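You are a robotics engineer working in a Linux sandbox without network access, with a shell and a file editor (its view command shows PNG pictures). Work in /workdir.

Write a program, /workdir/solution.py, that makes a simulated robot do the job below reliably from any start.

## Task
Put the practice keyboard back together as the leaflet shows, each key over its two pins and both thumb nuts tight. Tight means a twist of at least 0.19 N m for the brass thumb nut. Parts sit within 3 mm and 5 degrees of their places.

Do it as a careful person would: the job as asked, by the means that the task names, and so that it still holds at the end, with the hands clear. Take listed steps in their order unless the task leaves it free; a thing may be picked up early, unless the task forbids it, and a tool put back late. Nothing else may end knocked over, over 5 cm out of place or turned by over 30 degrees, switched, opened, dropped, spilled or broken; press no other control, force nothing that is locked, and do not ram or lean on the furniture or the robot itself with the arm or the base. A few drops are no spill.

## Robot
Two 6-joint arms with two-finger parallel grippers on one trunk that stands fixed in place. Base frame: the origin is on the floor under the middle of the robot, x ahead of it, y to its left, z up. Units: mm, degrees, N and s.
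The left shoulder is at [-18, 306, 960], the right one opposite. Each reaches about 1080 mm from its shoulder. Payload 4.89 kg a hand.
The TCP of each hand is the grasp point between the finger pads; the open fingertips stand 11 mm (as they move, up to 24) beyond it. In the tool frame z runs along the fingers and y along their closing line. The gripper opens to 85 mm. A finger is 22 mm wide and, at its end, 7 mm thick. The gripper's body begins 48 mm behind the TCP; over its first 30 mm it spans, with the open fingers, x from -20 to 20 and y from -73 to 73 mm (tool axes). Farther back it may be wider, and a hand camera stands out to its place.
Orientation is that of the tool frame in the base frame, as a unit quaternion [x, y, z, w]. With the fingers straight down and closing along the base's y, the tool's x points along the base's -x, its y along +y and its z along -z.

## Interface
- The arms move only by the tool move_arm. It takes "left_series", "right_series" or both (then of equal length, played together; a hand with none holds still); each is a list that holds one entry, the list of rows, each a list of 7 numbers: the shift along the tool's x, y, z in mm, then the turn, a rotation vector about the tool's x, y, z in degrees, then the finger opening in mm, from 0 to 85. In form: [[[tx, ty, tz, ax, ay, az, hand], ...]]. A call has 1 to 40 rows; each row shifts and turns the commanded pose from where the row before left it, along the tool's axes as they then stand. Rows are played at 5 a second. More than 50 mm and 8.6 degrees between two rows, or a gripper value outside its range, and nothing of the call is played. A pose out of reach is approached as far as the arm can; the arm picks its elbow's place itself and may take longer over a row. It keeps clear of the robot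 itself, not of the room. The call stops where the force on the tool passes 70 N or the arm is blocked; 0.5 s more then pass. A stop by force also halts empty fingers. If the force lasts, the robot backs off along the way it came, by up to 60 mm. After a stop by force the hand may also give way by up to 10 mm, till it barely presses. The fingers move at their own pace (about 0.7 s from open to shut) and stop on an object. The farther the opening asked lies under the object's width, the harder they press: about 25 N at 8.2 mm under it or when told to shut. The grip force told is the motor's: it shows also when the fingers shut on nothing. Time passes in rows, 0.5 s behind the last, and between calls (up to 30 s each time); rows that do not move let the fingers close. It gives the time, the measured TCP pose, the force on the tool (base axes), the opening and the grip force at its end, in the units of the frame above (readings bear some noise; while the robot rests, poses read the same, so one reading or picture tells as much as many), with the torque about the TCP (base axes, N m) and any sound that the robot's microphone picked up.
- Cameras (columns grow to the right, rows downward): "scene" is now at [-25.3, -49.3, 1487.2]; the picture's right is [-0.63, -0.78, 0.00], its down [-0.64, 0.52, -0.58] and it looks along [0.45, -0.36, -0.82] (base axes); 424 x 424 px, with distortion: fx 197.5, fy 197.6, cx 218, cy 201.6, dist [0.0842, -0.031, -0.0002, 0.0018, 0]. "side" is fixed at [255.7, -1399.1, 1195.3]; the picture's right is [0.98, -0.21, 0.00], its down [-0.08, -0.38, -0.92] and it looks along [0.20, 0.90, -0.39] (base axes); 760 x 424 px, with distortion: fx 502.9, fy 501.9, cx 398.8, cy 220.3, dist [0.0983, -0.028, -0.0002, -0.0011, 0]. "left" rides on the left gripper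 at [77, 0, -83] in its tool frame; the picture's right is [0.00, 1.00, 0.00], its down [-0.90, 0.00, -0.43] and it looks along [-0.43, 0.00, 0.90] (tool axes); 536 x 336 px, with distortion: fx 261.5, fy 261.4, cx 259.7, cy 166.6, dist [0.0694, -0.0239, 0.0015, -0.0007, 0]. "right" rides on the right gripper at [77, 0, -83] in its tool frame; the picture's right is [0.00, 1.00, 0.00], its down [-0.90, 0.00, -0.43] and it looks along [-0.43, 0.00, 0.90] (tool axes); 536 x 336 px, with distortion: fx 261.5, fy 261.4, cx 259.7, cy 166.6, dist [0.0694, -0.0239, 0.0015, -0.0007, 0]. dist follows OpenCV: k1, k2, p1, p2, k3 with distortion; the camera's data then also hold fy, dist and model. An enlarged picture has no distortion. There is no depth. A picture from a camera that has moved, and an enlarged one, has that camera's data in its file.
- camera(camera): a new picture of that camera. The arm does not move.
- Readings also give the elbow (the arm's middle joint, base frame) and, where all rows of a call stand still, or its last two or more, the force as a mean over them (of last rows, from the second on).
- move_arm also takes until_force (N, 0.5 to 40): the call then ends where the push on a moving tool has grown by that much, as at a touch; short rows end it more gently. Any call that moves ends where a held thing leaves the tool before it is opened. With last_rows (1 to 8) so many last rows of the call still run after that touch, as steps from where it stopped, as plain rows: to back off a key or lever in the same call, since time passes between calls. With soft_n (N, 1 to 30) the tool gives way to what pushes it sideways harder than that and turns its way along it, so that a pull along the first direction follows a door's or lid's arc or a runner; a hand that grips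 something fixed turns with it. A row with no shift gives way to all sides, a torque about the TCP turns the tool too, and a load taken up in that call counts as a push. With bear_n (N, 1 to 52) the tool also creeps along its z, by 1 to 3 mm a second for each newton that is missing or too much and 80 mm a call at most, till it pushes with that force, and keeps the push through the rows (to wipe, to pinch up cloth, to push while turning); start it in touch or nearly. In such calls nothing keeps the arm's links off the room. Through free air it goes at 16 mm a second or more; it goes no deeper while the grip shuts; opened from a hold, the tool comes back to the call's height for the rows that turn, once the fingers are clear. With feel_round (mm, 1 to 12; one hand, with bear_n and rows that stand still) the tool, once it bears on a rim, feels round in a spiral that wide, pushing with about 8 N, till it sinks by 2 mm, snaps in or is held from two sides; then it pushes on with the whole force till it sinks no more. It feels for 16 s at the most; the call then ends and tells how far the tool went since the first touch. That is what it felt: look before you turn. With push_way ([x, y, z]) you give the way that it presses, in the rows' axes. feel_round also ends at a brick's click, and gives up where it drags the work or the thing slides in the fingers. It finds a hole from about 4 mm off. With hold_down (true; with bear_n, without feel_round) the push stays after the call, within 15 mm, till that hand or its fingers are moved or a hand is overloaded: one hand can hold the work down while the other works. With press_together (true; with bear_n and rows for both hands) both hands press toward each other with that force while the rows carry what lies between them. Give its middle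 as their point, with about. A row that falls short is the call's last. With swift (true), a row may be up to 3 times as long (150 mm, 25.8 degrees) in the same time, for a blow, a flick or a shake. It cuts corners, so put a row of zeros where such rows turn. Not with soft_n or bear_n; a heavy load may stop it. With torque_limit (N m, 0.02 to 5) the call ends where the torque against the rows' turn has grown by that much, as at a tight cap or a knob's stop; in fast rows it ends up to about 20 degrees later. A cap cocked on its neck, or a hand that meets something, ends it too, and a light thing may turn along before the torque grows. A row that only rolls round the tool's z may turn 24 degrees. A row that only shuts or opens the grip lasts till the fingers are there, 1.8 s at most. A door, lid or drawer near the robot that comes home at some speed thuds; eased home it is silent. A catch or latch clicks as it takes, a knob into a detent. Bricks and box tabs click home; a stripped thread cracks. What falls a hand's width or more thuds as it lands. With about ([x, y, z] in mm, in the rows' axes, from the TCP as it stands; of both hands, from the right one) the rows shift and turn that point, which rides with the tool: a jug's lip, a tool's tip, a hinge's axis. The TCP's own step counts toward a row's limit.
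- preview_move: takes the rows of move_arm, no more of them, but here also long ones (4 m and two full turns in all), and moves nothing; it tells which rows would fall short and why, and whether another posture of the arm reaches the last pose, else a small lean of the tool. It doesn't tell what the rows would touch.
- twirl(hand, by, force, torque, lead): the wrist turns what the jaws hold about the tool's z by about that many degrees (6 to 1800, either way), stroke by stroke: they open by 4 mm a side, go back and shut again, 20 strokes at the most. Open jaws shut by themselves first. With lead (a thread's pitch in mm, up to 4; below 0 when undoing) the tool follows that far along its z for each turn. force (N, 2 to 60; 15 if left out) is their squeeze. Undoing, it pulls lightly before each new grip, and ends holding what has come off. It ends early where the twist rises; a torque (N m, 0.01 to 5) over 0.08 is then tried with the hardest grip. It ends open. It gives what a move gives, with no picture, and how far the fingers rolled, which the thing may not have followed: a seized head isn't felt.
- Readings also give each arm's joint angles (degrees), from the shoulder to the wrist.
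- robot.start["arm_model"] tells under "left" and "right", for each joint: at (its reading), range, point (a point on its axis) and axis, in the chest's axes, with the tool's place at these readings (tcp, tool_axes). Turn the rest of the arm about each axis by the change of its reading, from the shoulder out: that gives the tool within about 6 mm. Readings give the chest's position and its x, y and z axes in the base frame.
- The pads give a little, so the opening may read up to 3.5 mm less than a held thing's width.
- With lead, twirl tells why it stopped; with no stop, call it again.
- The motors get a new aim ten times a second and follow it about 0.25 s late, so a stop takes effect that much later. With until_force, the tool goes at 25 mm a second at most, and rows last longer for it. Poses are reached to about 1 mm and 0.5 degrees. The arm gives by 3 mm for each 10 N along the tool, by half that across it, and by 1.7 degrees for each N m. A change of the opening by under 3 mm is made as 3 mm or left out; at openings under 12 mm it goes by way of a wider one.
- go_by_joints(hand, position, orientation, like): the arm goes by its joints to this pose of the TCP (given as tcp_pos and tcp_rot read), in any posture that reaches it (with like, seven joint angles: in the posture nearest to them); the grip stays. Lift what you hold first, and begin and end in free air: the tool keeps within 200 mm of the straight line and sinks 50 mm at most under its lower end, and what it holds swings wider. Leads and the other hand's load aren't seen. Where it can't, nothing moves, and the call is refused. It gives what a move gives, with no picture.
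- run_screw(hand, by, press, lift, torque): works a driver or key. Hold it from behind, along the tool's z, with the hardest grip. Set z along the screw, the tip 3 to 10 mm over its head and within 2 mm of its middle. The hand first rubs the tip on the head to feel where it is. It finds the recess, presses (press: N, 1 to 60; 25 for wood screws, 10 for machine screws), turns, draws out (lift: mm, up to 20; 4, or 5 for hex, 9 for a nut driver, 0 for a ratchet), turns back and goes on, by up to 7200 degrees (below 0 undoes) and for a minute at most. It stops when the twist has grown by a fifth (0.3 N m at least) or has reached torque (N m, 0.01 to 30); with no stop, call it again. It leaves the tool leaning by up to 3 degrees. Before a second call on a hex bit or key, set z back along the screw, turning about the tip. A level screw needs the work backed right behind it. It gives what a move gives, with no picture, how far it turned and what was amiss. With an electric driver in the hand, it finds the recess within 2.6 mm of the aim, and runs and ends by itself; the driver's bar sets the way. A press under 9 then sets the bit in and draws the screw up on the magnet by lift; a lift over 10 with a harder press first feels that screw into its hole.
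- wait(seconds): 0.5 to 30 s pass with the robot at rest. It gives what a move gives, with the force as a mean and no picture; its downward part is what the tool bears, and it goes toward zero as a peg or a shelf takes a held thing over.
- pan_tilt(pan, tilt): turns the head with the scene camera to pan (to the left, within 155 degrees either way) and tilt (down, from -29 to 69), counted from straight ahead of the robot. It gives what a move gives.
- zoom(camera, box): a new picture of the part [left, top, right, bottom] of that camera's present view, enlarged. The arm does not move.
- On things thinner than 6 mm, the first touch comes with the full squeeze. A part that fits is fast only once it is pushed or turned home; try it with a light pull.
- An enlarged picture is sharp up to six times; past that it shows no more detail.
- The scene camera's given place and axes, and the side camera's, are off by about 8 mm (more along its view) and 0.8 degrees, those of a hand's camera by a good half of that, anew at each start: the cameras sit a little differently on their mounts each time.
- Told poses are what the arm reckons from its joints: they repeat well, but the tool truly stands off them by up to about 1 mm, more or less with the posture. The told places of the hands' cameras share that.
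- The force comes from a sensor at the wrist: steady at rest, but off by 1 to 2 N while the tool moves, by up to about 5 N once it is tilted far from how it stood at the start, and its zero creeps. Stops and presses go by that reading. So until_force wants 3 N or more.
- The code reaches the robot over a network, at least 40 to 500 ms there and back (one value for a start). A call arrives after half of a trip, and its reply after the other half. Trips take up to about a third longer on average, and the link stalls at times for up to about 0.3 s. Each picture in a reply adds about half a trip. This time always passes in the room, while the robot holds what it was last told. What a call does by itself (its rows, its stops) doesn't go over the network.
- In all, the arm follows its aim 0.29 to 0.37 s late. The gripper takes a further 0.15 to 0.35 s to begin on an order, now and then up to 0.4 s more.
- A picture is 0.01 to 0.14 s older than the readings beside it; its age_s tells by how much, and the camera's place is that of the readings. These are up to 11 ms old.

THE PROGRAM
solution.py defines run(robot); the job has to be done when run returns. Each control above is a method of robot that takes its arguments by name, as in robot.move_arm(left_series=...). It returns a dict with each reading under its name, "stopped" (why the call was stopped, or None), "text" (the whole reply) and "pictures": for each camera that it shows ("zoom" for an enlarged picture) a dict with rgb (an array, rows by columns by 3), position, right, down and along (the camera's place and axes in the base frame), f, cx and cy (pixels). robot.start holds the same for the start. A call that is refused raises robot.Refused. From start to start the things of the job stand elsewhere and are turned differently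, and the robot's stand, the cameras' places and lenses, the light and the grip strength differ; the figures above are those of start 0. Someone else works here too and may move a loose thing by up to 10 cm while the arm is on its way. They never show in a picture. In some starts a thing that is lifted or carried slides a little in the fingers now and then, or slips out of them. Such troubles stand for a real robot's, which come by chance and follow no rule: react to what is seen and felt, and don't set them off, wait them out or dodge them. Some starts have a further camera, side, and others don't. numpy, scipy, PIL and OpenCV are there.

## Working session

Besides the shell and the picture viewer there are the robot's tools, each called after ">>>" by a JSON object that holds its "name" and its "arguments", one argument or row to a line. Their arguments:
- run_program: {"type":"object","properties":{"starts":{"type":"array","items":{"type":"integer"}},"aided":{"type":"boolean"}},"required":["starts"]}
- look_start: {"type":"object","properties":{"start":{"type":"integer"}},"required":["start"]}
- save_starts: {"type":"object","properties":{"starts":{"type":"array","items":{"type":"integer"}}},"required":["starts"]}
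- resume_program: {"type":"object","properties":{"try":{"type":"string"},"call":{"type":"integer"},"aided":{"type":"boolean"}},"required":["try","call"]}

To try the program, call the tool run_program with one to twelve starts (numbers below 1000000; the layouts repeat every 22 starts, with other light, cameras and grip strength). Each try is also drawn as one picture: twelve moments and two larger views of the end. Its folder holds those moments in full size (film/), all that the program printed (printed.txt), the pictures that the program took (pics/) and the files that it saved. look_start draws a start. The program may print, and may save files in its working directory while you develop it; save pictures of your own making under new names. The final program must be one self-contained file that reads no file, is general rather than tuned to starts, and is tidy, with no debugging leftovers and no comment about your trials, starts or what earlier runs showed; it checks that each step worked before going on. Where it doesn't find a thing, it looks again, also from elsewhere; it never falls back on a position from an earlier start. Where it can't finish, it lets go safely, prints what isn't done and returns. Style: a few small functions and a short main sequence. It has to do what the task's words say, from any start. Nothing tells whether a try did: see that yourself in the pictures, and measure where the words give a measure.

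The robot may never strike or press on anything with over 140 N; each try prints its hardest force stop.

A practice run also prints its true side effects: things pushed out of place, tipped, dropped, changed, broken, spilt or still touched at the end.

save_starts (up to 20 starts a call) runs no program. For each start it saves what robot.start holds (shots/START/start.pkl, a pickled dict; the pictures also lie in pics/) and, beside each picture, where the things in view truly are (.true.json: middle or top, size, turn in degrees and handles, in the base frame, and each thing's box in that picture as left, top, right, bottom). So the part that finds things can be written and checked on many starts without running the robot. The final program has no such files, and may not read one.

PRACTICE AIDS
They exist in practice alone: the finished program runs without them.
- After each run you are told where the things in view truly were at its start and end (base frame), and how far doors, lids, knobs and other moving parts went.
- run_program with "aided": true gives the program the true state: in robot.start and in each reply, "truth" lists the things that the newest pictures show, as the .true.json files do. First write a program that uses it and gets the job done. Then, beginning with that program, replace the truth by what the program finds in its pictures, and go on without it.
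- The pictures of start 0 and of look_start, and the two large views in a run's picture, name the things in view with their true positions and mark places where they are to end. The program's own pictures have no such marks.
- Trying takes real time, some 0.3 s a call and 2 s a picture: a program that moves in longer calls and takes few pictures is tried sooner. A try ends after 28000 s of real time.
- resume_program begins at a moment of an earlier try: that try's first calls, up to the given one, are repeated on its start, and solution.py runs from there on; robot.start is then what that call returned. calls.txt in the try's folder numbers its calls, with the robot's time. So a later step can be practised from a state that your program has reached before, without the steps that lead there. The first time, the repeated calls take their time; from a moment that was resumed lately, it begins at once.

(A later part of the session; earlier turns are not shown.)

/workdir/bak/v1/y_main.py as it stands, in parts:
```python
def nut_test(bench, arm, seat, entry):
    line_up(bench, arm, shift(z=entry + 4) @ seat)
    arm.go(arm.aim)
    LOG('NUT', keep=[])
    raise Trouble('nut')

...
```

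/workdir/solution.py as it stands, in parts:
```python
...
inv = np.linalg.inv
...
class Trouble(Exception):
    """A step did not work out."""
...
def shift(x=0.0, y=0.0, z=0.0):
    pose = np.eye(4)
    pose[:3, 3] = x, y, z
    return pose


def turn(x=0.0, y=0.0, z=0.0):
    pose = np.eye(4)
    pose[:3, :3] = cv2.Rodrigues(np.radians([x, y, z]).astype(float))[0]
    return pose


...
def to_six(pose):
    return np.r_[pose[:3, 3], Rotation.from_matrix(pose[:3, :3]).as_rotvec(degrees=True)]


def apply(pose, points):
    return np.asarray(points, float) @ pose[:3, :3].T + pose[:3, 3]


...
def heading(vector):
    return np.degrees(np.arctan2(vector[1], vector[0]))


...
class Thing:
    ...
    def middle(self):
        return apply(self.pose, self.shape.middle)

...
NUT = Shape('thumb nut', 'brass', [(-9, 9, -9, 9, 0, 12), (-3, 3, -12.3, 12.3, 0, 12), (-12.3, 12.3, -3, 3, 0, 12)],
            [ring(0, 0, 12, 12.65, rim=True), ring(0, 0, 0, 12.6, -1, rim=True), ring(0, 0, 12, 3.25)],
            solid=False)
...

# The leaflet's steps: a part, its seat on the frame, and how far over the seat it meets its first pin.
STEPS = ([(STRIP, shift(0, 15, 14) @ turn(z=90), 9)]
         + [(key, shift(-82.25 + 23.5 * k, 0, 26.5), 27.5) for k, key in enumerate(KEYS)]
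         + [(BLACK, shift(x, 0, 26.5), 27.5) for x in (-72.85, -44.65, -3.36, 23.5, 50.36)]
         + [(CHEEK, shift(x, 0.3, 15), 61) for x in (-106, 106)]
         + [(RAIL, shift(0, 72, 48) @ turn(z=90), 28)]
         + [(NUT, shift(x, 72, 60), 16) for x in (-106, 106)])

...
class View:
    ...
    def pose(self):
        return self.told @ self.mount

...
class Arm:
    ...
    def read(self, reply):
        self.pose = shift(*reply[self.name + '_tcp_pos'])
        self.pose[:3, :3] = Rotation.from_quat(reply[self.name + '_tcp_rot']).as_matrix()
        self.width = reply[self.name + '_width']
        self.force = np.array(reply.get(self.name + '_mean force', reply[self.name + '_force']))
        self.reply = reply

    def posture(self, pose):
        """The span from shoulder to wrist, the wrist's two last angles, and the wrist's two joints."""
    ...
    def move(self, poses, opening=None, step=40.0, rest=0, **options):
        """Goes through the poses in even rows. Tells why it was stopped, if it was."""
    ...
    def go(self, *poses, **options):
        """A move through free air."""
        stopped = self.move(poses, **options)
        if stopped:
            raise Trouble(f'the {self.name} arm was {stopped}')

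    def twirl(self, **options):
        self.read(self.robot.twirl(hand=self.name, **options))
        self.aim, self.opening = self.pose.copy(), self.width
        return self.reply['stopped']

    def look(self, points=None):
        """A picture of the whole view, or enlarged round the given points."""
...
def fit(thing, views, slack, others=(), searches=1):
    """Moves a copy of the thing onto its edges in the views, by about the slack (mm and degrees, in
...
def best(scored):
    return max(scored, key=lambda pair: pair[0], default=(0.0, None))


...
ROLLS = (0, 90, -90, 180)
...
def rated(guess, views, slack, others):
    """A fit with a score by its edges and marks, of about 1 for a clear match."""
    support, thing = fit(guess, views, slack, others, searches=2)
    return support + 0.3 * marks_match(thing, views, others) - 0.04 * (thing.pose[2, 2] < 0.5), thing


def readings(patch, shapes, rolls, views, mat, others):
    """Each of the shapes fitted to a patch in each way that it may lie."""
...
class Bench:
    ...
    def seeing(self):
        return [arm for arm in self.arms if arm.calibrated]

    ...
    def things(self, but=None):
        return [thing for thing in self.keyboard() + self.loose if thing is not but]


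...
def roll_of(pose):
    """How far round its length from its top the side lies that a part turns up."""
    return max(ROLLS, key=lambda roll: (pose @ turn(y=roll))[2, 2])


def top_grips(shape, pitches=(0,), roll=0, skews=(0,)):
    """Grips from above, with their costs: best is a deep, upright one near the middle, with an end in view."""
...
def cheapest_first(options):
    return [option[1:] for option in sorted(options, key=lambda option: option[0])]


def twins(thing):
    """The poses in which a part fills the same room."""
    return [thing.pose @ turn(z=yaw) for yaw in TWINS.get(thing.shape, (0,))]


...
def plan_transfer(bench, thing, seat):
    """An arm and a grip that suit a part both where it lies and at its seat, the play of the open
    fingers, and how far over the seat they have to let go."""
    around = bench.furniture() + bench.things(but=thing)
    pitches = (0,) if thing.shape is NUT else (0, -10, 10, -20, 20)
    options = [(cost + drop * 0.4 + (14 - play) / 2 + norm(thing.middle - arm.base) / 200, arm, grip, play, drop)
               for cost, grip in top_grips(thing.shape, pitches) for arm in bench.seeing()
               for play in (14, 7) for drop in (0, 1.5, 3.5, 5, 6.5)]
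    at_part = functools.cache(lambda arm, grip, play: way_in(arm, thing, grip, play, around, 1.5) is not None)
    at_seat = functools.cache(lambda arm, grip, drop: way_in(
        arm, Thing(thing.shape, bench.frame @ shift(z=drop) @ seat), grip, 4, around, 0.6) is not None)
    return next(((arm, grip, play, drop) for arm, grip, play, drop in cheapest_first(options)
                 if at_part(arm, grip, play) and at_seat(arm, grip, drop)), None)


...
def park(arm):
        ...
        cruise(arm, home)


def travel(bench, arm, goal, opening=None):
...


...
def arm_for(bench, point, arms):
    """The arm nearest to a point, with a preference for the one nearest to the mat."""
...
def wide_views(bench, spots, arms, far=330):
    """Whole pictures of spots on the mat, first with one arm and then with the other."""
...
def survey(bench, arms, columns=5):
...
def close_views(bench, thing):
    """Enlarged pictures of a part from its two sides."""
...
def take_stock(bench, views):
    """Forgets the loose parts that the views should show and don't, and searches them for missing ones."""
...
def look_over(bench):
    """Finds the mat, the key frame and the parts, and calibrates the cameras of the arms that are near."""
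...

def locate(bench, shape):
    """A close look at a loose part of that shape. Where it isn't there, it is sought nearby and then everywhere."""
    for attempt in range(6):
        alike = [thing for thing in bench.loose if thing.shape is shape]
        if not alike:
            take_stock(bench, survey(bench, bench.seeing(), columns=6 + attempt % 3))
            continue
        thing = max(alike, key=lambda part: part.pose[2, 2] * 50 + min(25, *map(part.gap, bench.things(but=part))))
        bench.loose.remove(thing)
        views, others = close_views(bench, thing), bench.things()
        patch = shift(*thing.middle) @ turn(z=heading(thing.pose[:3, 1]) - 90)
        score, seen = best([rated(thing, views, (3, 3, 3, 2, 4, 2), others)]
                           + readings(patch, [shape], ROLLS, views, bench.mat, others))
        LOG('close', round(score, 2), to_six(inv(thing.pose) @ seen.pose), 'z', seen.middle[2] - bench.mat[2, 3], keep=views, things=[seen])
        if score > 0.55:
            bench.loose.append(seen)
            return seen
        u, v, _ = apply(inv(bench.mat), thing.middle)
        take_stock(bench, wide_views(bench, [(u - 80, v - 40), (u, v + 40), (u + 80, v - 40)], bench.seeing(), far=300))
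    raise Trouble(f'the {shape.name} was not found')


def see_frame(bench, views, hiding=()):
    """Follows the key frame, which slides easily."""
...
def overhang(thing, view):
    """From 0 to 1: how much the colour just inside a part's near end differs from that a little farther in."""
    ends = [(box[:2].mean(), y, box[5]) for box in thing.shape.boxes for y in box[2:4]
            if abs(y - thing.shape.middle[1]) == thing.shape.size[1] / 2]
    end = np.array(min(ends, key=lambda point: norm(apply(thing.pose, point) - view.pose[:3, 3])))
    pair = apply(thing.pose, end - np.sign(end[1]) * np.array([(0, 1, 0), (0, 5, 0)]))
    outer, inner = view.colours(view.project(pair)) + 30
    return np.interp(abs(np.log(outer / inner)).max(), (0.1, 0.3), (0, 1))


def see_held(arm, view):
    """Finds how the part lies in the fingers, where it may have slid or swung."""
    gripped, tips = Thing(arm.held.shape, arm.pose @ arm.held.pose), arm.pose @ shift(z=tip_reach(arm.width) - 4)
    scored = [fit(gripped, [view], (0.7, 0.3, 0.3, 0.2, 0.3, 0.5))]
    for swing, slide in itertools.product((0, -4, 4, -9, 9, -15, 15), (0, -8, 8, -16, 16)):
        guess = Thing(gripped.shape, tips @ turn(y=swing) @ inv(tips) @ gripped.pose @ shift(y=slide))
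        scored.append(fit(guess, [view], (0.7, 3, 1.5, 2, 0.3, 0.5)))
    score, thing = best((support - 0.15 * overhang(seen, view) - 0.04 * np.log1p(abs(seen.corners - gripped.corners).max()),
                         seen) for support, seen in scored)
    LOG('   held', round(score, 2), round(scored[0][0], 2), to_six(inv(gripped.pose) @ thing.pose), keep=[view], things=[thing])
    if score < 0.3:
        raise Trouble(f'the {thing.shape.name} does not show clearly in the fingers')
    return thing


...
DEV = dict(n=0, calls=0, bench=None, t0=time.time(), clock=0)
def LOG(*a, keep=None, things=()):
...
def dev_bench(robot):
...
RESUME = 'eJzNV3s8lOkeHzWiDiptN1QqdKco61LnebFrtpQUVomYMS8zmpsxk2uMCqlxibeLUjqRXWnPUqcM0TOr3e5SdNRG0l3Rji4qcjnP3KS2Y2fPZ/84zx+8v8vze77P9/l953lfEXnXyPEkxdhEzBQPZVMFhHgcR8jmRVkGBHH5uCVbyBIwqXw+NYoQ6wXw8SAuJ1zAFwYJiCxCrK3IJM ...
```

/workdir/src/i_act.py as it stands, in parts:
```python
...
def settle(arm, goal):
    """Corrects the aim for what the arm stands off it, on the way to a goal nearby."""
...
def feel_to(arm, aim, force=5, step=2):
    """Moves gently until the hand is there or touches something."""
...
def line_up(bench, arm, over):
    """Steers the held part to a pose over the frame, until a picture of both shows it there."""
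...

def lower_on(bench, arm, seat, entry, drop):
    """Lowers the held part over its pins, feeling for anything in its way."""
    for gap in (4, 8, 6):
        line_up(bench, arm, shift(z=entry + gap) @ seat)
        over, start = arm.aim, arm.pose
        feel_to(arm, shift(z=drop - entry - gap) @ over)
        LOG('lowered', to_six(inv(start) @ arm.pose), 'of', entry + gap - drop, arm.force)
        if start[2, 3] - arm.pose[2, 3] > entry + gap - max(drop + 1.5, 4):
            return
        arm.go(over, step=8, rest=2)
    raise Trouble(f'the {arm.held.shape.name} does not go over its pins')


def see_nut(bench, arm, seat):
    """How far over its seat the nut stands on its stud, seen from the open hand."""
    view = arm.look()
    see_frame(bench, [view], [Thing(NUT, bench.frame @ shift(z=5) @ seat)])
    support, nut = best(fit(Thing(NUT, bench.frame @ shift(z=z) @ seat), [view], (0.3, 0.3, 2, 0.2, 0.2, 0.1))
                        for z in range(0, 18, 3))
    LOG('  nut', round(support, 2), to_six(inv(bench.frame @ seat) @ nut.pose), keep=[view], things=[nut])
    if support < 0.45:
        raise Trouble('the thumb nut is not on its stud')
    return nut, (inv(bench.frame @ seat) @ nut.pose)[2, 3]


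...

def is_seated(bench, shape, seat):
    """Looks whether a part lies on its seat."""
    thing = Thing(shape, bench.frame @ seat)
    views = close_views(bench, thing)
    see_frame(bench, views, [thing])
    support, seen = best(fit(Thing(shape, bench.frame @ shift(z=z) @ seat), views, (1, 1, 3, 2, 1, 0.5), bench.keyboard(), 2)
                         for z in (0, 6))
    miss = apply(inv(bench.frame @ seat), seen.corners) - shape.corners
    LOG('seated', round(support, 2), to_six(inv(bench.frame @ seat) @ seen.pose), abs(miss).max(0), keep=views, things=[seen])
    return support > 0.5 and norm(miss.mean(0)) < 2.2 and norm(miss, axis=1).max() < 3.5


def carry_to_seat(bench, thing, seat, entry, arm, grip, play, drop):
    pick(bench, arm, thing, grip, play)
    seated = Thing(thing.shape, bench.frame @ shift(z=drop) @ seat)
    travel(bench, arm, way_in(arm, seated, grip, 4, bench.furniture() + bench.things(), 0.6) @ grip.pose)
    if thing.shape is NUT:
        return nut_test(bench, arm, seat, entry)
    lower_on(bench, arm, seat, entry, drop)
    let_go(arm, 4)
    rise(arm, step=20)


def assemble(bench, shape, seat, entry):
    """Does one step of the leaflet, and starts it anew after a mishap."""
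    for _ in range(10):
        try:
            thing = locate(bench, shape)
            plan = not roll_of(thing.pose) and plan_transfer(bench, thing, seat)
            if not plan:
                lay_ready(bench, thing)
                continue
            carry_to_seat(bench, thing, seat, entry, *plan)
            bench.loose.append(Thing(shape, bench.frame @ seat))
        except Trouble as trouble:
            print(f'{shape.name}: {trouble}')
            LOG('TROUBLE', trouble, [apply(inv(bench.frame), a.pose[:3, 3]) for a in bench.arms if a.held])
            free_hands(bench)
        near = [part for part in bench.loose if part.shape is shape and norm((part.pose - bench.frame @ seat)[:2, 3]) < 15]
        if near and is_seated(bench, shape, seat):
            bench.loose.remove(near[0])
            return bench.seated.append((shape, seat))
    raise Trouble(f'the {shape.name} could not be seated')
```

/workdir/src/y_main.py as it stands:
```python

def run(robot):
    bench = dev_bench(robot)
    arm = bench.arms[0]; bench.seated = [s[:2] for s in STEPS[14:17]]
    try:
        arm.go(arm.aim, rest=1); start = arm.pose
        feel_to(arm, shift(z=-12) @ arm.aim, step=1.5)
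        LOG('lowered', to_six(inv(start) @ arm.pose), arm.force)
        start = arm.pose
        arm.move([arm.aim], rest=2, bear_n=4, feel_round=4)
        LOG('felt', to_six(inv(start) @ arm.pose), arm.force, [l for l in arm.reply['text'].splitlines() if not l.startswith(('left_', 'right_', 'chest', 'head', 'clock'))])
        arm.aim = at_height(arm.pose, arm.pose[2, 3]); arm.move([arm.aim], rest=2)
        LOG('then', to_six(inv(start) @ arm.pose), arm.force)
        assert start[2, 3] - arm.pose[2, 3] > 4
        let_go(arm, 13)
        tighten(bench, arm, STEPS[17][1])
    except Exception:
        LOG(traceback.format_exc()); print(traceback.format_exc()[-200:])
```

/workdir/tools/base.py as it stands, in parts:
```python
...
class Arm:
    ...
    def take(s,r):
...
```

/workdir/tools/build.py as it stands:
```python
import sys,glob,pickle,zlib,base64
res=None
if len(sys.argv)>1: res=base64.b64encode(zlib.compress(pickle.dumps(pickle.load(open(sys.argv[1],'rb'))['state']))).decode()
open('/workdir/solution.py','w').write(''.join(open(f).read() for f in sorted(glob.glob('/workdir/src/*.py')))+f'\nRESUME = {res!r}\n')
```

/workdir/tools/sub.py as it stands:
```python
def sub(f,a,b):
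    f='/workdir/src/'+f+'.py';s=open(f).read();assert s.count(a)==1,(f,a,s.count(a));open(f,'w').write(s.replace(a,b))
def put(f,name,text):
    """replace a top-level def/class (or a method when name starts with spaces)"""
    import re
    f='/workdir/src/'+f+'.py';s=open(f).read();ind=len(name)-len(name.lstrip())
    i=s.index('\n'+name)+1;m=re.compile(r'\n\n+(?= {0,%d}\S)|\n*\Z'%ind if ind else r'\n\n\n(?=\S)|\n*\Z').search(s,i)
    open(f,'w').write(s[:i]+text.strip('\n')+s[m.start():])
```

```bash
cd /workdir && cut -c1-400 runs/018_start5/log.txt | head -40
```

```text
[2|289|5]    ! move_arm stopped in row 9 (right hand): the force on the tool changed by as much as was asked; the commanded  []
[2|289|5] lowered [-1.45 -0.07  6.95  0.   -0.   -0.11] [ 0.4 -0.4  0.1]
[3|294|14]    ! move_arm stopped in row 3 (right hand): it sank and bears again, or is held from two sides; the commanded pos []
[3|294|14] felt [-1.22 -0.25  8.96 -0.09 -0.14 -0.  ] [ 0.15 -0.37  2.57] ["right joints allow a turn about the tool's z of: [170.0, -170.0]", 'the right tool went since the first touch: [0.8, 0.2, -8.8]', 'stopped in row 3 (right hand): it sank and bears again, or is held from two sides; the commanded pose is now the measured one']
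[4|295|17] then [-1.22 -0.25  8.96 -0.09 -0.14 -0.  ] [ 0.25 -0.08  0.28]
[6|297|20]    frame 0.8 [-0.3   0.21  0.13 -0.01  0.01 -0.04]
[6|297|20]   nut 0.79 [ 0.36 -0.35  6.82  0.01 -0.04 -0.  ] #1
[9|333|76] TWIRL 360 0.05 None ['fingers rolled: 360.0', 'strokes: 4'] [ 0.04 -0.25  1.24 -0.1  -0.07 -0.06]
[10|333|77]    frame 0.82 [ 0.05  0.41  0.17 -0.   -0.01 -0.08]
[10|333|77]   nut 0.77 [ 0.36 -0.36  5.83  0.01 -0.03 -0.  ] #2
[13|368|136] TWIRL 360 0.05 None ['fingers rolled: 360.0', 'strokes: 4'] [ 0.51  0.13 -0.51  0.09 -0.38  0.33]
[14|368|136]    frame 0.84 [-0.37  0.1  -0.16  0.01 -0.03 -0.2 ]
[14|368|136]   nut 0.77 [ 0.33 -0.36  5.08  0.01 -0.03 -0.  ] #3
[17|424|231] TWIRL 720 0.25 None ['fingers rolled: 720.0', 'strokes: 6'] [ 0.51  0.18  1.43  0.83  0.53 -0.35]
[18|424|232]    frame 0.82 [ 0.07  0.03  0.1   0.01  0.02 -0.14]
[18|424|232]   nut 0.79 [ 0.1  -0.39  3.03  0.01 -0.04 -0.  ] #4
[21|479|329] TWIRL 720 0.25 None ['fingers rolled: 720.0', 'strokes: 6'] [ 0.69 -0.1   2.74  0.57 -0.38 -0.23]
[22|479|331]    frame 0.81 [ 0.06  0.34 -0.04  0.02  0.02 -0.01]
[22|479|331]   nut 0.76 [ 0.05 -0.43  1.22  0.01 -0.03  0.  ] #5
[25|495|357]    ! twirl the twist at the wrist rose to the torque asked for []
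[25|495|357] TWIRL 720 0.25 the twist at the wrist rose to the torque asked for ['fingers rolled: 1.0', 'strokes: 2'] [-0.11 -0.23 -0.17  0.27 -0.    6.86]
[26|495|358]    frame 0.81 [-0.33  0.3  -0.06 -0.05 -0.    0.06]
[26|495|358]   nut 0.76 [ 0.03 -0.38  1.76 -0.01 -0.02  0.  ] #6
[29|511|383]    ! twirl the twist at the wrist rose to the torque asked for []
[29|511|383] TWIRL 720 0.25 the twist at the wrist rose to the torque asked for ['fingers rolled: 9.0', 'strokes: 2'] [-0.39 -0.15 -0.75 -0.23 -0.22 10.41]
[30|511|384]    frame 0.81 [-0.08  0.38 -0.12 -0.03 -0.02 -0.15]
[30|511|384]   nut 0.76 [ 0.13 -0.46  1.81  0.   -0.01  0.  ] #7
[33|527|410]    ! twirl the twist at the wrist rose to the torque asked for []
[33|527|410] TWIRL 60 0.25 the twist at the wrist rose to the torque asked for ['fingers rolled: 9.0', 'strokes: 2'] [-0.07 -0.83 -0.79 -0.1  -0.29 10.6 ]
[34|527|410]    frame 0.81 [-0.11 -0.19 -0.14 -0.02 -0.03 -0.05]
[34|527|410]   nut 0.77 [-0.03 -0.51  2.09  0.01 -0.01  0.  ] #8
[37|543|435]    ! twirl the twist at the wrist rose to the torque asked for []
[37|543|435] TWIRL 60 0.3 the twist at the wrist rose to the torque asked for ['fingers rolled: 9.0', 'strokes: 2'] [-0.85 -0.29 -0.75  0.26  0.18 12.28]
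[38|543|436]    frame 0.79 [ 0.01  0.05  0.09 -0.01 -0.01 -0.06]
[38|543|436]   nut 0.77 [-0.02 -0.54  2.1   0.   -0.02  0.  ] #9
```

```bash
cd /workdir
cd tools && python - <<'E'
from sub import *
sub('b_shapes',"""shift(0, 72, 48) @ turn(z=90), 28)]
         + [(NUT, shift(x, 72, 60), 16) for x in (-106, 106)])""","""shift(0, 72, 49) @ turn(z=90), 27)]
         + [(NUT, start, 9) for start in THREAD_STARTS])""")
sub('b_shapes',"# The leaflet's steps","THREAD_STARTS = [shift(x, 72, 67) for x in (-106, 106)]\nTHREAD_LENGTH, THREAD_PITCH, TIGHT = 6.0, 1.0, 0.3\n\n# The leaflet's steps")
sub('h_look','''    ends = [(box''','''    if thing.shape.colour != 'white':
        return 0.0
    ends = [(box''')
sub('h_look',"inside a part's near end","inside a white key's near end")
sub('h_look',"""    scored = [fit(gripped, [view], (0.7, 0.3, 0.3, 0.2, 0.3, 0.5))]
    for swing, slide in itertools.product((0, -4, 4, -9, 9, -15, 15), (0, -8, 8, -16, 16)):
""","""    scored = [fit(gripped, [view], (0.7, 0.3, 0.1, 0.2, 0.3, 0.5))]
    swings, slack = (0, -4, 4, -9, 9, -15, 15), (0.7, 3, 1.5, 2, 0.3, 0.5)
    if gripped.shape is NUT:  # too small for one picture to tell its height and tilt
        swings, slack = (0,), (0.7, 3, 0.05, 0.1, 0.1, 0.1)
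    for swing, slide in itertools.product(swings, (0, -8, 8, -16, 16)):
""")
sub('h_look',"fit(guess, [view], (0.7, 3, 1.5, 2, 0.3, 0.5))","fit(guess, [view], slack)")
put('h_look','def locate','''
def choose(bench, shape):
    """Of the loose parts of a shape: one that lies on the key frame, or else the easiest to take."""
    def ease(part):
        room = [part.gap(other) for other in bench.things(but=part)]
        return room[0] < 20 and part.middle[2] > bench.frame[2, 3] + 18 or room[0] < 0, part.pose[2, 2] * 50 + min(25, *room)
    return max((part for part in bench.loose if part.shape is shape), key=ease, default=None)


def locate(bench, shape, columns):
    """A close look at a loose part of that shape. Where it isn't there, it is sought nearby and then everywhere."""
    if not choose(bench, shape):
        take_stock(bench, survey(bench, bench.seeing(), columns))
    thing = choose(bench, shape)
    if not thing:
        raise Trouble(f'the {shape.name} was not found')
    views, others = close_views(bench, thing), bench.things(but=thing)
    patch = shift(*thing.middle) @ turn(z=heading(thing.pose[:3, 1]) - 90)
    score, seen = best([rated(thing, views, (3, 3, 3, 2, 4, 2), others)]
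                       + readings(patch, [shape], ROLLS, views, bench.mat, others))
    LOG('close', round(score, 2), to_six(inv(thing.pose) @ seen.pose), 'at', apply(inv(bench.mat), seen.middle).round(), roll_of(seen.pose), keep=views, things=[seen])
    if score > 0.55:
        thing.pose = seen.pose
        return thing
    bench.loose.remove(thing)
    u, v, _ = apply(inv(bench.mat), thing.middle)
    take_stock(bench, wide_views(bench, [(u - 80, v - 40), (u, v + 40), (u + 80, v - 40)], bench.seeing(), far=300))
    raise Trouble(f'the {shape.name} is not where it was expected')
''')
sub('g_plan',"""    pitches = (0,) if thing.shape is NUT else (0, -10, 10, -20, 20)
""","""    pitches, drops = ((0,), (2.5,)) if thing.shape is NUT else ((0, -10, 10, -20, 20), (0.5, 1.5, 3.5, 5, 6.5))
""")
sub('g_plan',"for drop in (0, 1.5, 3.5, 5, 6.5)]","for drop in drops]")
put('i_act','def lower_on','''
def lower_on(bench, arm, seat, entry, drop):
    """Lowers the held part over its pins, feeling for anything in its way."""
    for gap in (4, 8, 6):
        line_up(bench, arm, shift(z=entry + gap) @ seat)
        over, low_enough = arm.aim, arm.pose[2, 3] - entry - gap + max(drop + 1.5, 4)
        feel_to(arm, shift(z=drop - entry - gap) @ over)
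        LOG('lowered', round(low_enough - arm.pose[2, 3], 1), 'drop', drop, arm.force)
        if arm.pose[2, 3] > low_enough and arm.held.shape is NUT:
            arm.move([arm.aim], rest=2, bear_n=4, feel_round=4)
            LOG('felt', round(low_enough - arm.pose[2, 3], 1))
        if arm.pose[2, 3] < low_enough:
            return
        arm.go(over, step=8, rest=2)
    raise Trouble(f'the {arm.held.shape.name} does not go over its pins')
''')
s=open('/workdir/src/i_act.py').read();s=s[:s.index('def see_nut')]+s[s.index('def is_seated'):]
s+='''def twirl_down(bench, arm, nut):
    """Looks where the nut stands on its stud, and gives it a round of strokes. Tells whether it has become tight."""
    grip = cheapest_first(top_grips(NUT))[0][0]
    goal = min((twin @ grip.pose for twin in twins(nut)), key=lambda tool: abs(arm.posture(tool)[2]))
    travel(bench, arm, goal, grip.width + 14)
    arm.go(shift(z=15) @ goal, step=10, rest=2)
    view, before = arm.look(), inv(bench.frame) @ nut.pose
    see_frame(bench, [view], [nut])
    support, seen = best(fit(Thing(NUT, bench.frame @ before @ shift(z=z)), [view], (0.3, 0.3, 2, 0.05, 0.05, 0.05))
                         for z in (0, -3))
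    LOG('  nut', round(support, 2), to_six(inv(bench.frame) @ seen.pose), keep=[view], things=[seen])
    if support < 0.5:
        raise Trouble('the thumb nut does not show on its stud')
    goal, nut.pose = seen.pose @ inv(nut.pose) @ goal, seen.pose
    feel_to(arm, settle(arm, goal), step=3)
    stopped = arm.twirl(by=800, lead=THREAD_PITCH, torque=TIGHT)
    LOG('TWIRL', arm.reply['fingers rolled'], to_six(inv(goal) @ arm.pose))
    return 'the torque asked for' in (stopped or '')


def tighten(bench, start):
    """Turns a nut till it stands on the rail and has twice held the torque."""
    nut, held = Thing(NUT, bench.frame @ start), 0
    arm = arm_for(bench, nut.middle, bench.seeing())
    for _ in range(12):
        try:
            held = held + 1 if twirl_down(bench, arm, nut) else 0
        except Trouble as trouble:
            print(trouble)
            LOG('TROUBLE', trouble)
        if held >= 2 and (inv(bench.frame @ start) @ nut.pose)[2, 3] < 2.5 - THREAD_LENGTH:
            return
    raise Trouble('a thumb nut could not be tightened')


'''
open('/workdir/src/i_act.py','w').write(s)
sub('i_act',"""    if thing.shape is NUT:
        return nut_test(bench, arm, seat, entry)
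""","")
sub('i_act',"""    for _ in range(10):
        try:
            thing = locate(bench, shape)""","""    for attempt in range(DEV.get('tries', 9)):
        try:
            thing = locate(bench, shape, columns=6 + attempt % 3)""")
sub('i_act',"print(f'{shape.name}: {trouble}')","print(trouble)")
open('/workdir/src/y_main.py','w').write('''
def run(robot):
    bench = dev_bench(robot)
    globals()['print'] = lambda *a: None
    try:
        if not RESUME: look_over(bench)
        for shape, seat, entry in STEPS[len(bench.seated):]:
            LOG('=== STEP', len(bench.seated), shape.name, keep=[])
            assemble(bench, shape, seat, entry)
        for start in THREAD_STARTS:
            tighten(bench, start)
        for arm in bench.arms: park(arm)
        LOG('DONE')
    except Exception:
        LOG(traceback.format_exc()[-700:])
''')
E
cd ..; python tools/build.py; python -m py_compile solution.py; df -h /workdir | tail -1; du -sh runs; rm runs/016_start5/k0[5-9]*.pkl runs/016_start5/k1*.pkl; rm -rf runs/016_start5/pics
```

```text
/dev/vda        252G  3.1G   79G   4% /
1.5G	runs
```

>>> {"name": "run_program", "arguments": {
  "starts": [1,2,9,12,13,14,17,0],
  "aided": true
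}}

```text
start 1: the program ran to its end; ended at 1875 s after 981 calls; force stops 0; side effects: keys nut1 is still touched; picture: runs/019_start1/film.png
truly, at the start (base frame, mm): key frame middle [677.0, -75.0, 798.0], turned 54.0 degrees; red dot key middle [423.0, 129.0, 769.0], turned -45.0 degrees; black key middle [758.0, -225.0, 775.0], turned -42.0 degrees; orange dot key middle [597.0, 223.0, 769.0], turned -45.0 degrees; black key middle [783.0, -247.0, 775.0], turned -45.0 degrees; yellow dot key middle [317.0, 200.0, 769.0], turned 119.0 degrees; green dot key middle [502.0, 49.0, 769.0], turned -45.0 degrees; black key middle [817.0, -281.0, 775.0], turned -45.0 degrees; teal dot key middle [557.0, 263.0, 769.0], turned -45.0 degrees; black key middle [850.0, -315.0, 775.0], turned -45.0 degrees; blue dot key middle [383.0, 168.0, 769.0], turned -45.0 degrees; black key middle [884.0, -349.0, 775.0], turned -45.0 degrees; purple dot key middle [636.0, 184.0, 769.0], turned -45.0 degrees; wide red dot key middle [462.0, 89.0, 769.0], turned -45.0 degrees; contact strip middle [912.0, -205.0, 764.0], turned -45.0 degrees; cheek block middle [570.0, 369.0, 776.0], turned 128.0 degrees
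truly, at the end (base frame, mm): key frame middle [676.0, -75.0, 798.0], turned 54.0 degrees; red dot key middle [626.0, -140.0, 799.0], turned 53.0 degrees; black key middle [686.0, -20.0, 805.0], turned 54.0 degrees; orange dot key middle [640.0, -121.0, 799.0], turned 53.0 degrees; black key middle [670.0, -42.0, 805.0], turned 53.0 degrees; yellow dot key middle [654.0, -103.0, 799.0], turned 54.0 degrees; green dot key middle [667.0, -84.0, 799.0], turned 54.0 degrees; black key middle [629.0, -95.0, 805.0], turned 53.0 degrees; teal dot key middle [681.0, -65.0, 799.0], turned 54.0 degrees; black key middle [613.0, -119.0, 805.0], turned 54.0 degrees; blue dot key middle [696.0, -46.0, 799.0], turned 54.0 degrees; black key middle [654.0, -63.0, 805.0], turned 54.0 degrees; purple dot key middle [710.0, -27.0, 799.0], turned 54.0 degrees; wide red dot key middle [724.0, -8.0, 799.0], turned 53.0 degrees; contact strip middle [665.0, -66.0, 782.0], turned 54.0 degrees; cheek block middle [737.0, 11.0, 794.0], turned 54.0 degrees

start 2: the program ran to its end; ended at 1474 s after 791 calls; force stops 0; side effects: none; picture: runs/019_start2/film.png
truly, at the start (base frame, mm): key frame middle [672.0, -135.0, 798.0], turned -58.0 degrees; red dot key middle [423.0, 58.0, 769.0], turned -45.0 degrees; black key middle [749.0, -284.0, 775.0], turned -45.0 degrees; orange dot key middle [612.0, 176.0, 769.0], turned -41.0 degrees; black key middle [783.0, -318.0, 775.0], turned -45.0 degrees; yellow dot key middle [344.0, 137.0, 769.0], turned -45.0 degrees; green dot key middle [491.0, -50.0, 769.0], turned -35.0 degrees; black key middle [817.0, -352.0, 775.0], turned -45.0 degrees; teal dot key middle [557.0, 192.0, 769.0], turned -45.0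 degrees; black key middle [850.0, -386.0, 775.0], turned -45.0 degrees; blue dot key middle [383.0, 98.0, 769.0], turned -45.0 degrees; black key middle [884.0, -420.0, 775.0], turned -45.0 degrees; purple dot key middle [636.0, 113.0, 769.0], turned -45.0 degrees; wide red dot key middle [462.0, 18.0, 769.0], turned -45.0 degrees; contact strip middle [912.0, -276.0, 764.0], turned -45.0 degrees; cheek block middle [518.0, 232.0, 776.0], turned -45.0 degrees
truly, at the end (base frame, mm): key frame middle [672.0, -135.0, 798.0], turned -58.0 degrees; red dot key middle [631.0, -63.0, 799.0], turned -58.0 degrees; black key middle [720.0, -165.0, 805.0], turned -59.0 degrees; orange dot key middle [643.0, -83.0, 799.0], turned -58.0 degrees; black key middle [706.0, -140.0, 805.0], turned -58.0 degrees; yellow dot key middle [655.0, -103.0, 799.0], turned -58.0 degrees; green dot key middle [668.0, -123.0, 799.0], turned -59.0 degrees; black key middle [656.0, -59.0, 805.0], turned -58.0 degrees; teal dot key middle [681.0, -143.0, 799.0], turned -59.0 degrees; black key middle [693.0, -118.0, 805.0], turned -58.0 degrees; blue dot key middle [693.0, -163.0, 799.0], turned -58.0 degrees; black key middle [671.0, -83.0, 805.0], turned -58.0 degrees; purple dot key middle [705.0, -183.0, 799.0], turned -58.0 degrees; wide red dot key middle [717.0, -204.0, 799.0], turned -58.0 degrees; contact strip middle [685.0, -128.0, 782.0], turned -58.0 degrees; cheek block middle [619.0, -43.0, 794.0], turned -58.0 degrees

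start 9: the program ran to its end; ended at 271 s after 100 calls; force stops 0; side effects: none; picture: runs/019_start9/film.png
truly, at the start (base frame, mm): key frame middle [680.0, -147.0, 798.0], turned -50.0 degrees; red dot key middle [494.0, 58.0, 769.0], turned -45.0 degrees; black key middle [819.0, -284.0, 775.0], turned -45.0 degrees; orange dot key middle [668.0, 153.0, 769.0], turned -45.0 degrees; black key middle [853.0, -318.0, 775.0], turned -45.0 degrees; yellow dot key middle [414.0, 137.0, 769.0], turned -45.0 degrees; green dot key middle [573.0, -21.0, 769.0], turned -45.0 degrees; black key middle [884.0, -343.0, 775.0], turned 123.0 degrees; teal dot key middle [384.0, 181.0, 760.0], turned 46.0 degrees; black key middle [921.0, -386.0, 775.0], turned -45.0 degrees; blue dot key middle [454.0, 98.0, 769.0], turned -45.0 degrees; black key middle [996.0, -427.0, 775.0], turned -120.0 degrees; purple dot key middle [707.0, 113.0, 769.0], turned -45.0 degrees; wide red dot key middle [533.0, 18.0, 769.0], turned -45.0 degrees; contact strip middle [1104.0, -208.0, 764.0], turned -50.0 degrees; cheek block middle [588.0, 232.0, 776.0], turned -45.0 degrees
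truly, at the end (base frame, mm): key frame middle [680.0, -147.0, 798.0], turned -50.0 degrees; red dot key middle [494.0, 58.0, 769.0], turned -45.0 degrees; black key middle [819.0, -284.0, 775.0], turned -45.0 degrees; orange dot key middle [668.0, 153.0, 769.0], turned -45.0 degrees; black key middle [853.0, -318.0, 775.0], turned -45.0 degrees; yellow dot key middle [414.0, 137.0, 769.0], turned -45.0 degrees; green dot key middle [573.0, -21.0, 769.0], turned -45.0 degrees; black key middle [884.0, -343.0, 775.0], turned 123.0 degrees; teal dot key middle [384.0, 181.0, 760.0], turned 46.0 degrees; black key middle [921.0, -386.0, 775.0], turned -45.0 degrees; blue dot key middle [454.0, 98.0, 769.0], turned -45.0 degrees; black key middle [996.0, -427.0, 775.0], turned -120.0 degrees; purple dot key middle [707.0, 113.0, 769.0], turned -45.0 degrees; wide red dot key middle [533.0, 18.0, 769.0], turned -45.0 degrees; contact strip middle [1142.0, -196.0, 764.0], turned -29.0 degrees; cheek block middle [588.0, 232.0, 776.0], turned -45.0 degrees

start 12: the program ran to its end; ended at 1576 s after 674 calls; force stops 0; side effects: none; picture: runs/019_start12/film.png
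truly, at the start (base frame, mm): key frame middle [656.0, -133.0, 798.0], turned -129.0 degrees; red dot key middle [458.0, 23.0, 769.0], turned -45.0 degrees; black key middle [806.0, -268.0, 775.0], turned -51.0 degrees; orange dot key middle [632.0, 117.0, 769.0], turned -45.0 degrees; black key middle [836.0, -335.0, 775.0], turned 149.0 degrees; yellow dot key middle [379.0, 102.0, 769.0], turned -45.0 degrees; green dot key middle [537.0, -57.0, 769.0], turned -45.0 degrees; black key middle [852.0, -387.0, 775.0], turned -45.0 degrees; teal dot key middle [593.0, 157.0, 769.0], turned -45.0 degrees; black key middle [886.0, -421.0, 775.0], turned -45.0 degrees; blue dot key middle [419.0, 62.0, 769.0], turned -45.0 degrees; black key middle [905.0, -518.0, 775.0], turned 95.0 degrees; purple dot key middle [717.0, 151.0, 769.0], turned -44.0 degrees; wide red dot key middle [498.0, -17.0, 769.0], turned -45.0 degrees; contact strip middle [957.0, -182.0, 764.0], turned -88.0 degrees; cheek block middle [549.0, 235.0, 776.0], turned -59.0 degrees
truly, at the end (base frame, mm): key frame middle [656.0, -133.0, 798.0], turned -129.0 degrees; red dot key middle [709.0, -70.0, 799.0], turned -129.0 degrees; black key middle [722.0, -93.0, 805.0], turned -128.0 degrees; orange dot key middle [694.0, -88.0, 799.0], turned -129.0 degrees; black key middle [644.0, -188.0, 805.0], turned -129.0 degrees; yellow dot key middle [680.0, -107.0, 799.0], turned -129.0 degrees; green dot key middle [665.0, -125.0, 799.0], turned -129.0 degrees; black key middle [661.0, -167.0, 805.0], turned -129.0 degrees; teal dot key middle [650.0, -143.0, 799.0], turned -129.0 degrees; black key middle [705.0, -115.0, 805.0], turned -130.0 degrees; blue dot key middle [636.0, -161.0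, 799.0], turned -129.0 degrees; black key middle [678.0, -146.0, 805.0], turned -129.0 degrees; purple dot key middle [621.0, -180.0, 799.0], turned -128.0 degrees; wide red dot key middle [605.0, -198.0, 799.0], turned -129.0 degrees; contact strip middle [668.0, -142.0, 782.0], turned 51.0 degrees; cheek block middle [724.0, -53.0, 794.0], turned -129.0 degrees

start 13: the program ran to its end; ended at 1043 s after 544 calls; force stops 0; side effects: none; picture: runs/019_start13/film.png
truly, at the start (base frame, mm): key frame middle [689.0, -119.0, 798.0], turned -134.0 degrees; red dot key middle [423.0, 129.0, 769.0], turned -45.0 degrees; black key middle [749.0, -213.0, 775.0], turned -45.0 degrees; orange dot key middle [597.0, 223.0, 769.0], turned -45.0 degrees; black key middle [802.0, -229.0, 775.0], turned 157.0 degrees; yellow dot key middle [344.0, 208.0, 769.0], turned -45.0 degrees; green dot key middle [524.0, -25.0, 769.0], turned -71.0 degrees; black key middle [817.0, -281.0, 775.0], turned -45.0 degrees; teal dot key middle [557.0, 263.0, 769.0], turned -45.0 degrees; black key middle [850.0, -315.0, 775.0], turned -45.0 degrees; blue dot key middle [383.0, 168.0, 769.0], turned -45.0 degrees; black key middle [884.0, -349.0, 775.0], turned -45.0 degrees; purple dot key middle [636.0, 184.0, 769.0], turned -45.0 degrees; wide red dot key middle [489.0, 74.0, 769.0], turned 134.0 degrees; contact strip middle [748.0, -341.0, 761.0], turned 135.0 degrees; cheek block middle [631.0, 373.0, 767.0], turned -133.0 degrees
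truly, at the end (base frame, mm): key frame middle [689.0, -119.0, 798.0], turned -134.0 degrees; red dot key middle [748.0, -61.0, 799.0], turned -134.0 degrees; black key middle [514.0, 200.0, 765.0], turned -96.0 degrees; orange dot key middle [732.0, -78.0, 799.0], turned -134.0 degrees; black key middle [810.0, -207.0, 775.0], turned -134.0 degrees; yellow dot key middle [715.0, -95.0, 799.0], turned -134.0 degrees; green dot key middle [699.0, -112.0, 799.0], turned -134.0 degrees; black key middle [791.0, -189.0, 817.0], turned -134.0 degrees; teal dot key middle [683.0, -129.0, 799.0], turned -135.0 degrees; black key middle [758.0, -85.0, 805.0], turned -135.0 degrees; blue dot key middle [667.0, -146.0, 799.0], turned -134.0 degrees; black key middle [739.0, -105.0, 805.0], turned -134.0 degrees; purple dot key middle [649.0, -163.0, 799.0], turned -134.0 degrees; wide red dot key middle [633.0, -179.0, 799.0], turned -134.0 degrees; contact strip middle [700.0, -129.0, 782.0], turned -134.0 degrees; cheek block middle [631.0, 373.0, 767.0], turned -133.0 degrees

start 14: the program ran to its end; ended at 1766 s after 880 calls; force stops 1, the hardest at 87 N; side effects: none; picture: runs/019_start14/film.png
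truly, at the start (base frame, mm): key frame middle [662.0, -11.0, 798.0], turned 35.0 degrees; red dot key middle [423.0, 129.0, 769.0], turned -45.0 degrees; black key middle [706.0, -151.0, 775.0], turned 139.0 degrees; orange dot key middle [597.0, 223.0, 769.0], turned -45.0 degrees; black key middle [780.0, -229.0, 775.0], turned 92.0 degrees; yellow dot key middle [288.0, 233.0, 761.0], turned -168.0 degrees; green dot key middle [502.0, 49.0, 769.0], turned -45.0 degrees; black key middle [817.0, -281.0, 775.0], turned -45.0 degrees; teal dot key middle [557.0, 263.0, 769.0], turned -45.0 degrees; black key middle [850.0, -315.0, 775.0], turned -45.0 degrees; blue dot key middle [383.0, 168.0, 769.0], turned -45.0 degrees; black key middle [884.0, -349.0, 775.0], turned -45.0 degrees; purple dot key middle [636.0, 184.0, 769.0], turned -45.0 degrees; wide red dot key middle [462.0, 89.0, 769.0], turned -45.0 degrees; contact strip middle [974.0, -279.0, 764.0], turned 124.0 degrees; cheek block middle [518.0, 303.0, 776.0], turned -45.0 degrees
truly, at the end (base frame, mm): key frame middle [662.0, -11.0, 798.0], turned 35.0 degrees; red dot key middle [594.0, -56.0, 799.0], turned 35.0 degrees; black key middle [588.0, -32.0, 805.0], turned 35.0 degrees; orange dot key middle [613.0, -43.0, 799.0], turned 35.0 degrees; black key middle [667.0, 24.0, 805.0], turned 35.0 degrees; yellow dot key middle [709.0, 24.0, 799.0], turned 35.0 degrees; green dot key middle [651.0, -15.0, 799.0], turned 35.0 degrees; black key middle [817.0, -281.0, 775.0], turned -45.0 degrees; teal dot key middle [670.0, -2.0, 799.0], turned 35.0 degrees; black key middle [611.0, -15.0, 805.0], turned 35.0 degrees; blue dot key middle [690.0, 11.0, 799.0], turned 35.0 degrees; black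 key middle [645.0, 8.0, 805.0], turned 35.0 degrees; purple dot key middle [631.0, -29.0, 799.0], turned 35.0 degrees; wide red dot key middle [729.0, 38.0, 799.0], turned 35.0 degrees; contact strip middle [653.0, 1.0, 782.0], turned -145.0 degrees; cheek block middle [518.0, 303.0, 776.0], turned -45.0 degrees

start 17: the program ran to its end; ended at 1363 s after 768 calls; force stops 0; side effects: none; picture: runs/019_start17/film.png
truly, at the start (base frame, mm): key frame middle [433.0, -550.0, 798.0], turned -90.0 degrees; red dot key middle [340.0, -258.0, 769.0], turned -90.0 degrees; black key middle [309.0, -731.0, 775.0], turned 88.0 degrees; orange dot key middle [530.0, -314.0, 769.0], turned -90.0 degrees; black key middle [329.0, -778.0, 775.0], turned -90.0 degrees; yellow dot key middle [340.0, -146.0, 769.0], turned -90.0 degrees; green dot key middle [340.0, -370.0, 769.0], turned -90.0 degrees; black key middle [329.0, -826.0, 775.0], turned -90.0 degrees; teal dot key middle [530.0, -258.0, 769.0], turned -90.0 degrees; black key middle [329.0, -874.0, 775.0], turned -90.0 degrees; blue dot key middle [340.0, -202.0, 769.0], turned -90.0 degrees; black key middle [401.0, -1022.0, 756.0], turned 94.0 degrees; purple dot key middle [530.0, -370.0, 769.0], turned -90.0 degrees; wide red dot key middle [340.0, -314.0, 769.0], turned -90.0 degrees; contact strip middle [450.0, -840.0, 764.0], turned -90.0 degrees; cheek block middle [530.0, -202.0, 776.0], turned -90.0 degrees
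truly, at the end (base frame, mm): key frame middle [433.0, -550.0, 798.0], turned -90.0 degrees; red dot key middle [434.0, -468.0, 799.0], turned -89.0 degrees; black key middle [458.0, -477.0, 805.0], turned -89.0 degrees; orange dot key middle [434.0, -491.0, 799.0], turned -89.0 degrees; black key middle [458.0, -573.0, 805.0], turned -89.0 degrees; yellow dot key middle [434.0, -515.0, 799.0], turned -90.0 degrees; green dot key middle [436.0, -538.0, 799.0], turned -90.0 degrees; black key middle [459.0, -505.0, 805.0], turned -90.0 degrees; teal dot key middle [435.0, -561.0, 799.0], turned -89.0 degrees; black key middle [459.0, -546.0, 805.0], turned -89.0 degrees; blue dot key middle [436.0, -585.0, 799.0], turned -89.0 degrees; black key middle [460.0, -600.0, 805.0], turned -90.0 degrees; purple dot key middle [436.0, -608.0, 799.0], turned -90.0 degrees; wide red dot key middle [435.0, -632.0, 799.0], turned -90.0 degrees; contact strip middle [448.0, -550.0, 782.0], turned -89.0 degrees; cheek block middle [436.0, -656.0, 794.0], turned -89.0 degrees

start 0: the program ran to its end; ended at 1146 s after 622 calls; force stops 0; side effects: none; picture: runs/019_start0/film.png
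truly, at the start (base frame, mm): key frame middle [479.0, -527.0, 798.0], turned -90.0 degrees; red dot key middle [386.0, -235.0, 769.0], turned -90.0 degrees; black key middle [374.0, -707.0, 775.0], turned -90.0 degrees; orange dot key middle [661.0, -280.0, 769.0], turned 85.0 degrees; black key middle [374.0, -755.0, 775.0], turned -90.0 degrees; yellow dot key middle [387.0, -123.0, 769.0], turned -90.0 degrees; green dot key middle [333.0, -406.0, 769.0], turned -175.0 degrees; black key middle [374.0, -803.0, 775.0], turned -90.0 degrees; teal dot key middle [576.0, -236.0, 769.0], turned -90.0 degrees; black key middle [374.0, -851.0, 775.0], turned -90.0 degrees; blue dot key middle [386.0, -179.0, 769.0], turned -90.0 degrees; black key middle [374.0, -899.0, 775.0], turned -90.0 degrees; purple dot key middle [576.0, -348.0, 769.0], turned -90.0 degrees; wide red dot key middle [386.0, -291.0, 769.0], turned -90.0 degrees; contact strip middle [482.0, -876.0, 764.0], turned 100.0 degrees; cheek block middle [576.0, -180.0, 776.0], turned -90.0 degrees
truly, at the end (base frame, mm): key frame middle [479.0, -527.0, 798.0], turned -90.0 degrees; red dot key middle [481.0, -445.0, 799.0], turned -90.0 degrees; black key middle [506.0, -577.0, 805.0], turned -91.0 degrees; orange dot key middle [481.0, -468.0, 799.0], turned -90.0 degrees; black key middle [504.0, -551.0, 805.0], turned -90.0 degrees; yellow dot key middle [481.0, -491.0, 799.0], turned -90.0 degrees; green dot key middle [481.0, -515.0, 799.0], turned -90.0 degrees; black key middle [505.0, -483.0, 805.0], turned -91.0 degrees; teal dot key middle [481.0, -539.0, 799.0], turned -90.0 degrees; black key middle [505.0, -524.0, 805.0], turned -91.0 degrees; blue dot key middle [481.0, -562.0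, 799.0], turned -90.0 degrees; black key middle [505.0, -455.0, 805.0], turned -90.0 degrees; purple dot key middle [481.0, -586.0, 799.0], turned -90.0 degrees; wide red dot key middle [482.0, -610.0, 799.0], turned -90.0 degrees; contact strip middle [494.0, -527.0, 782.0], turned 90.0 degrees; cheek block middle [481.0, -421.0, 794.0], turned -90.0 degrees
```

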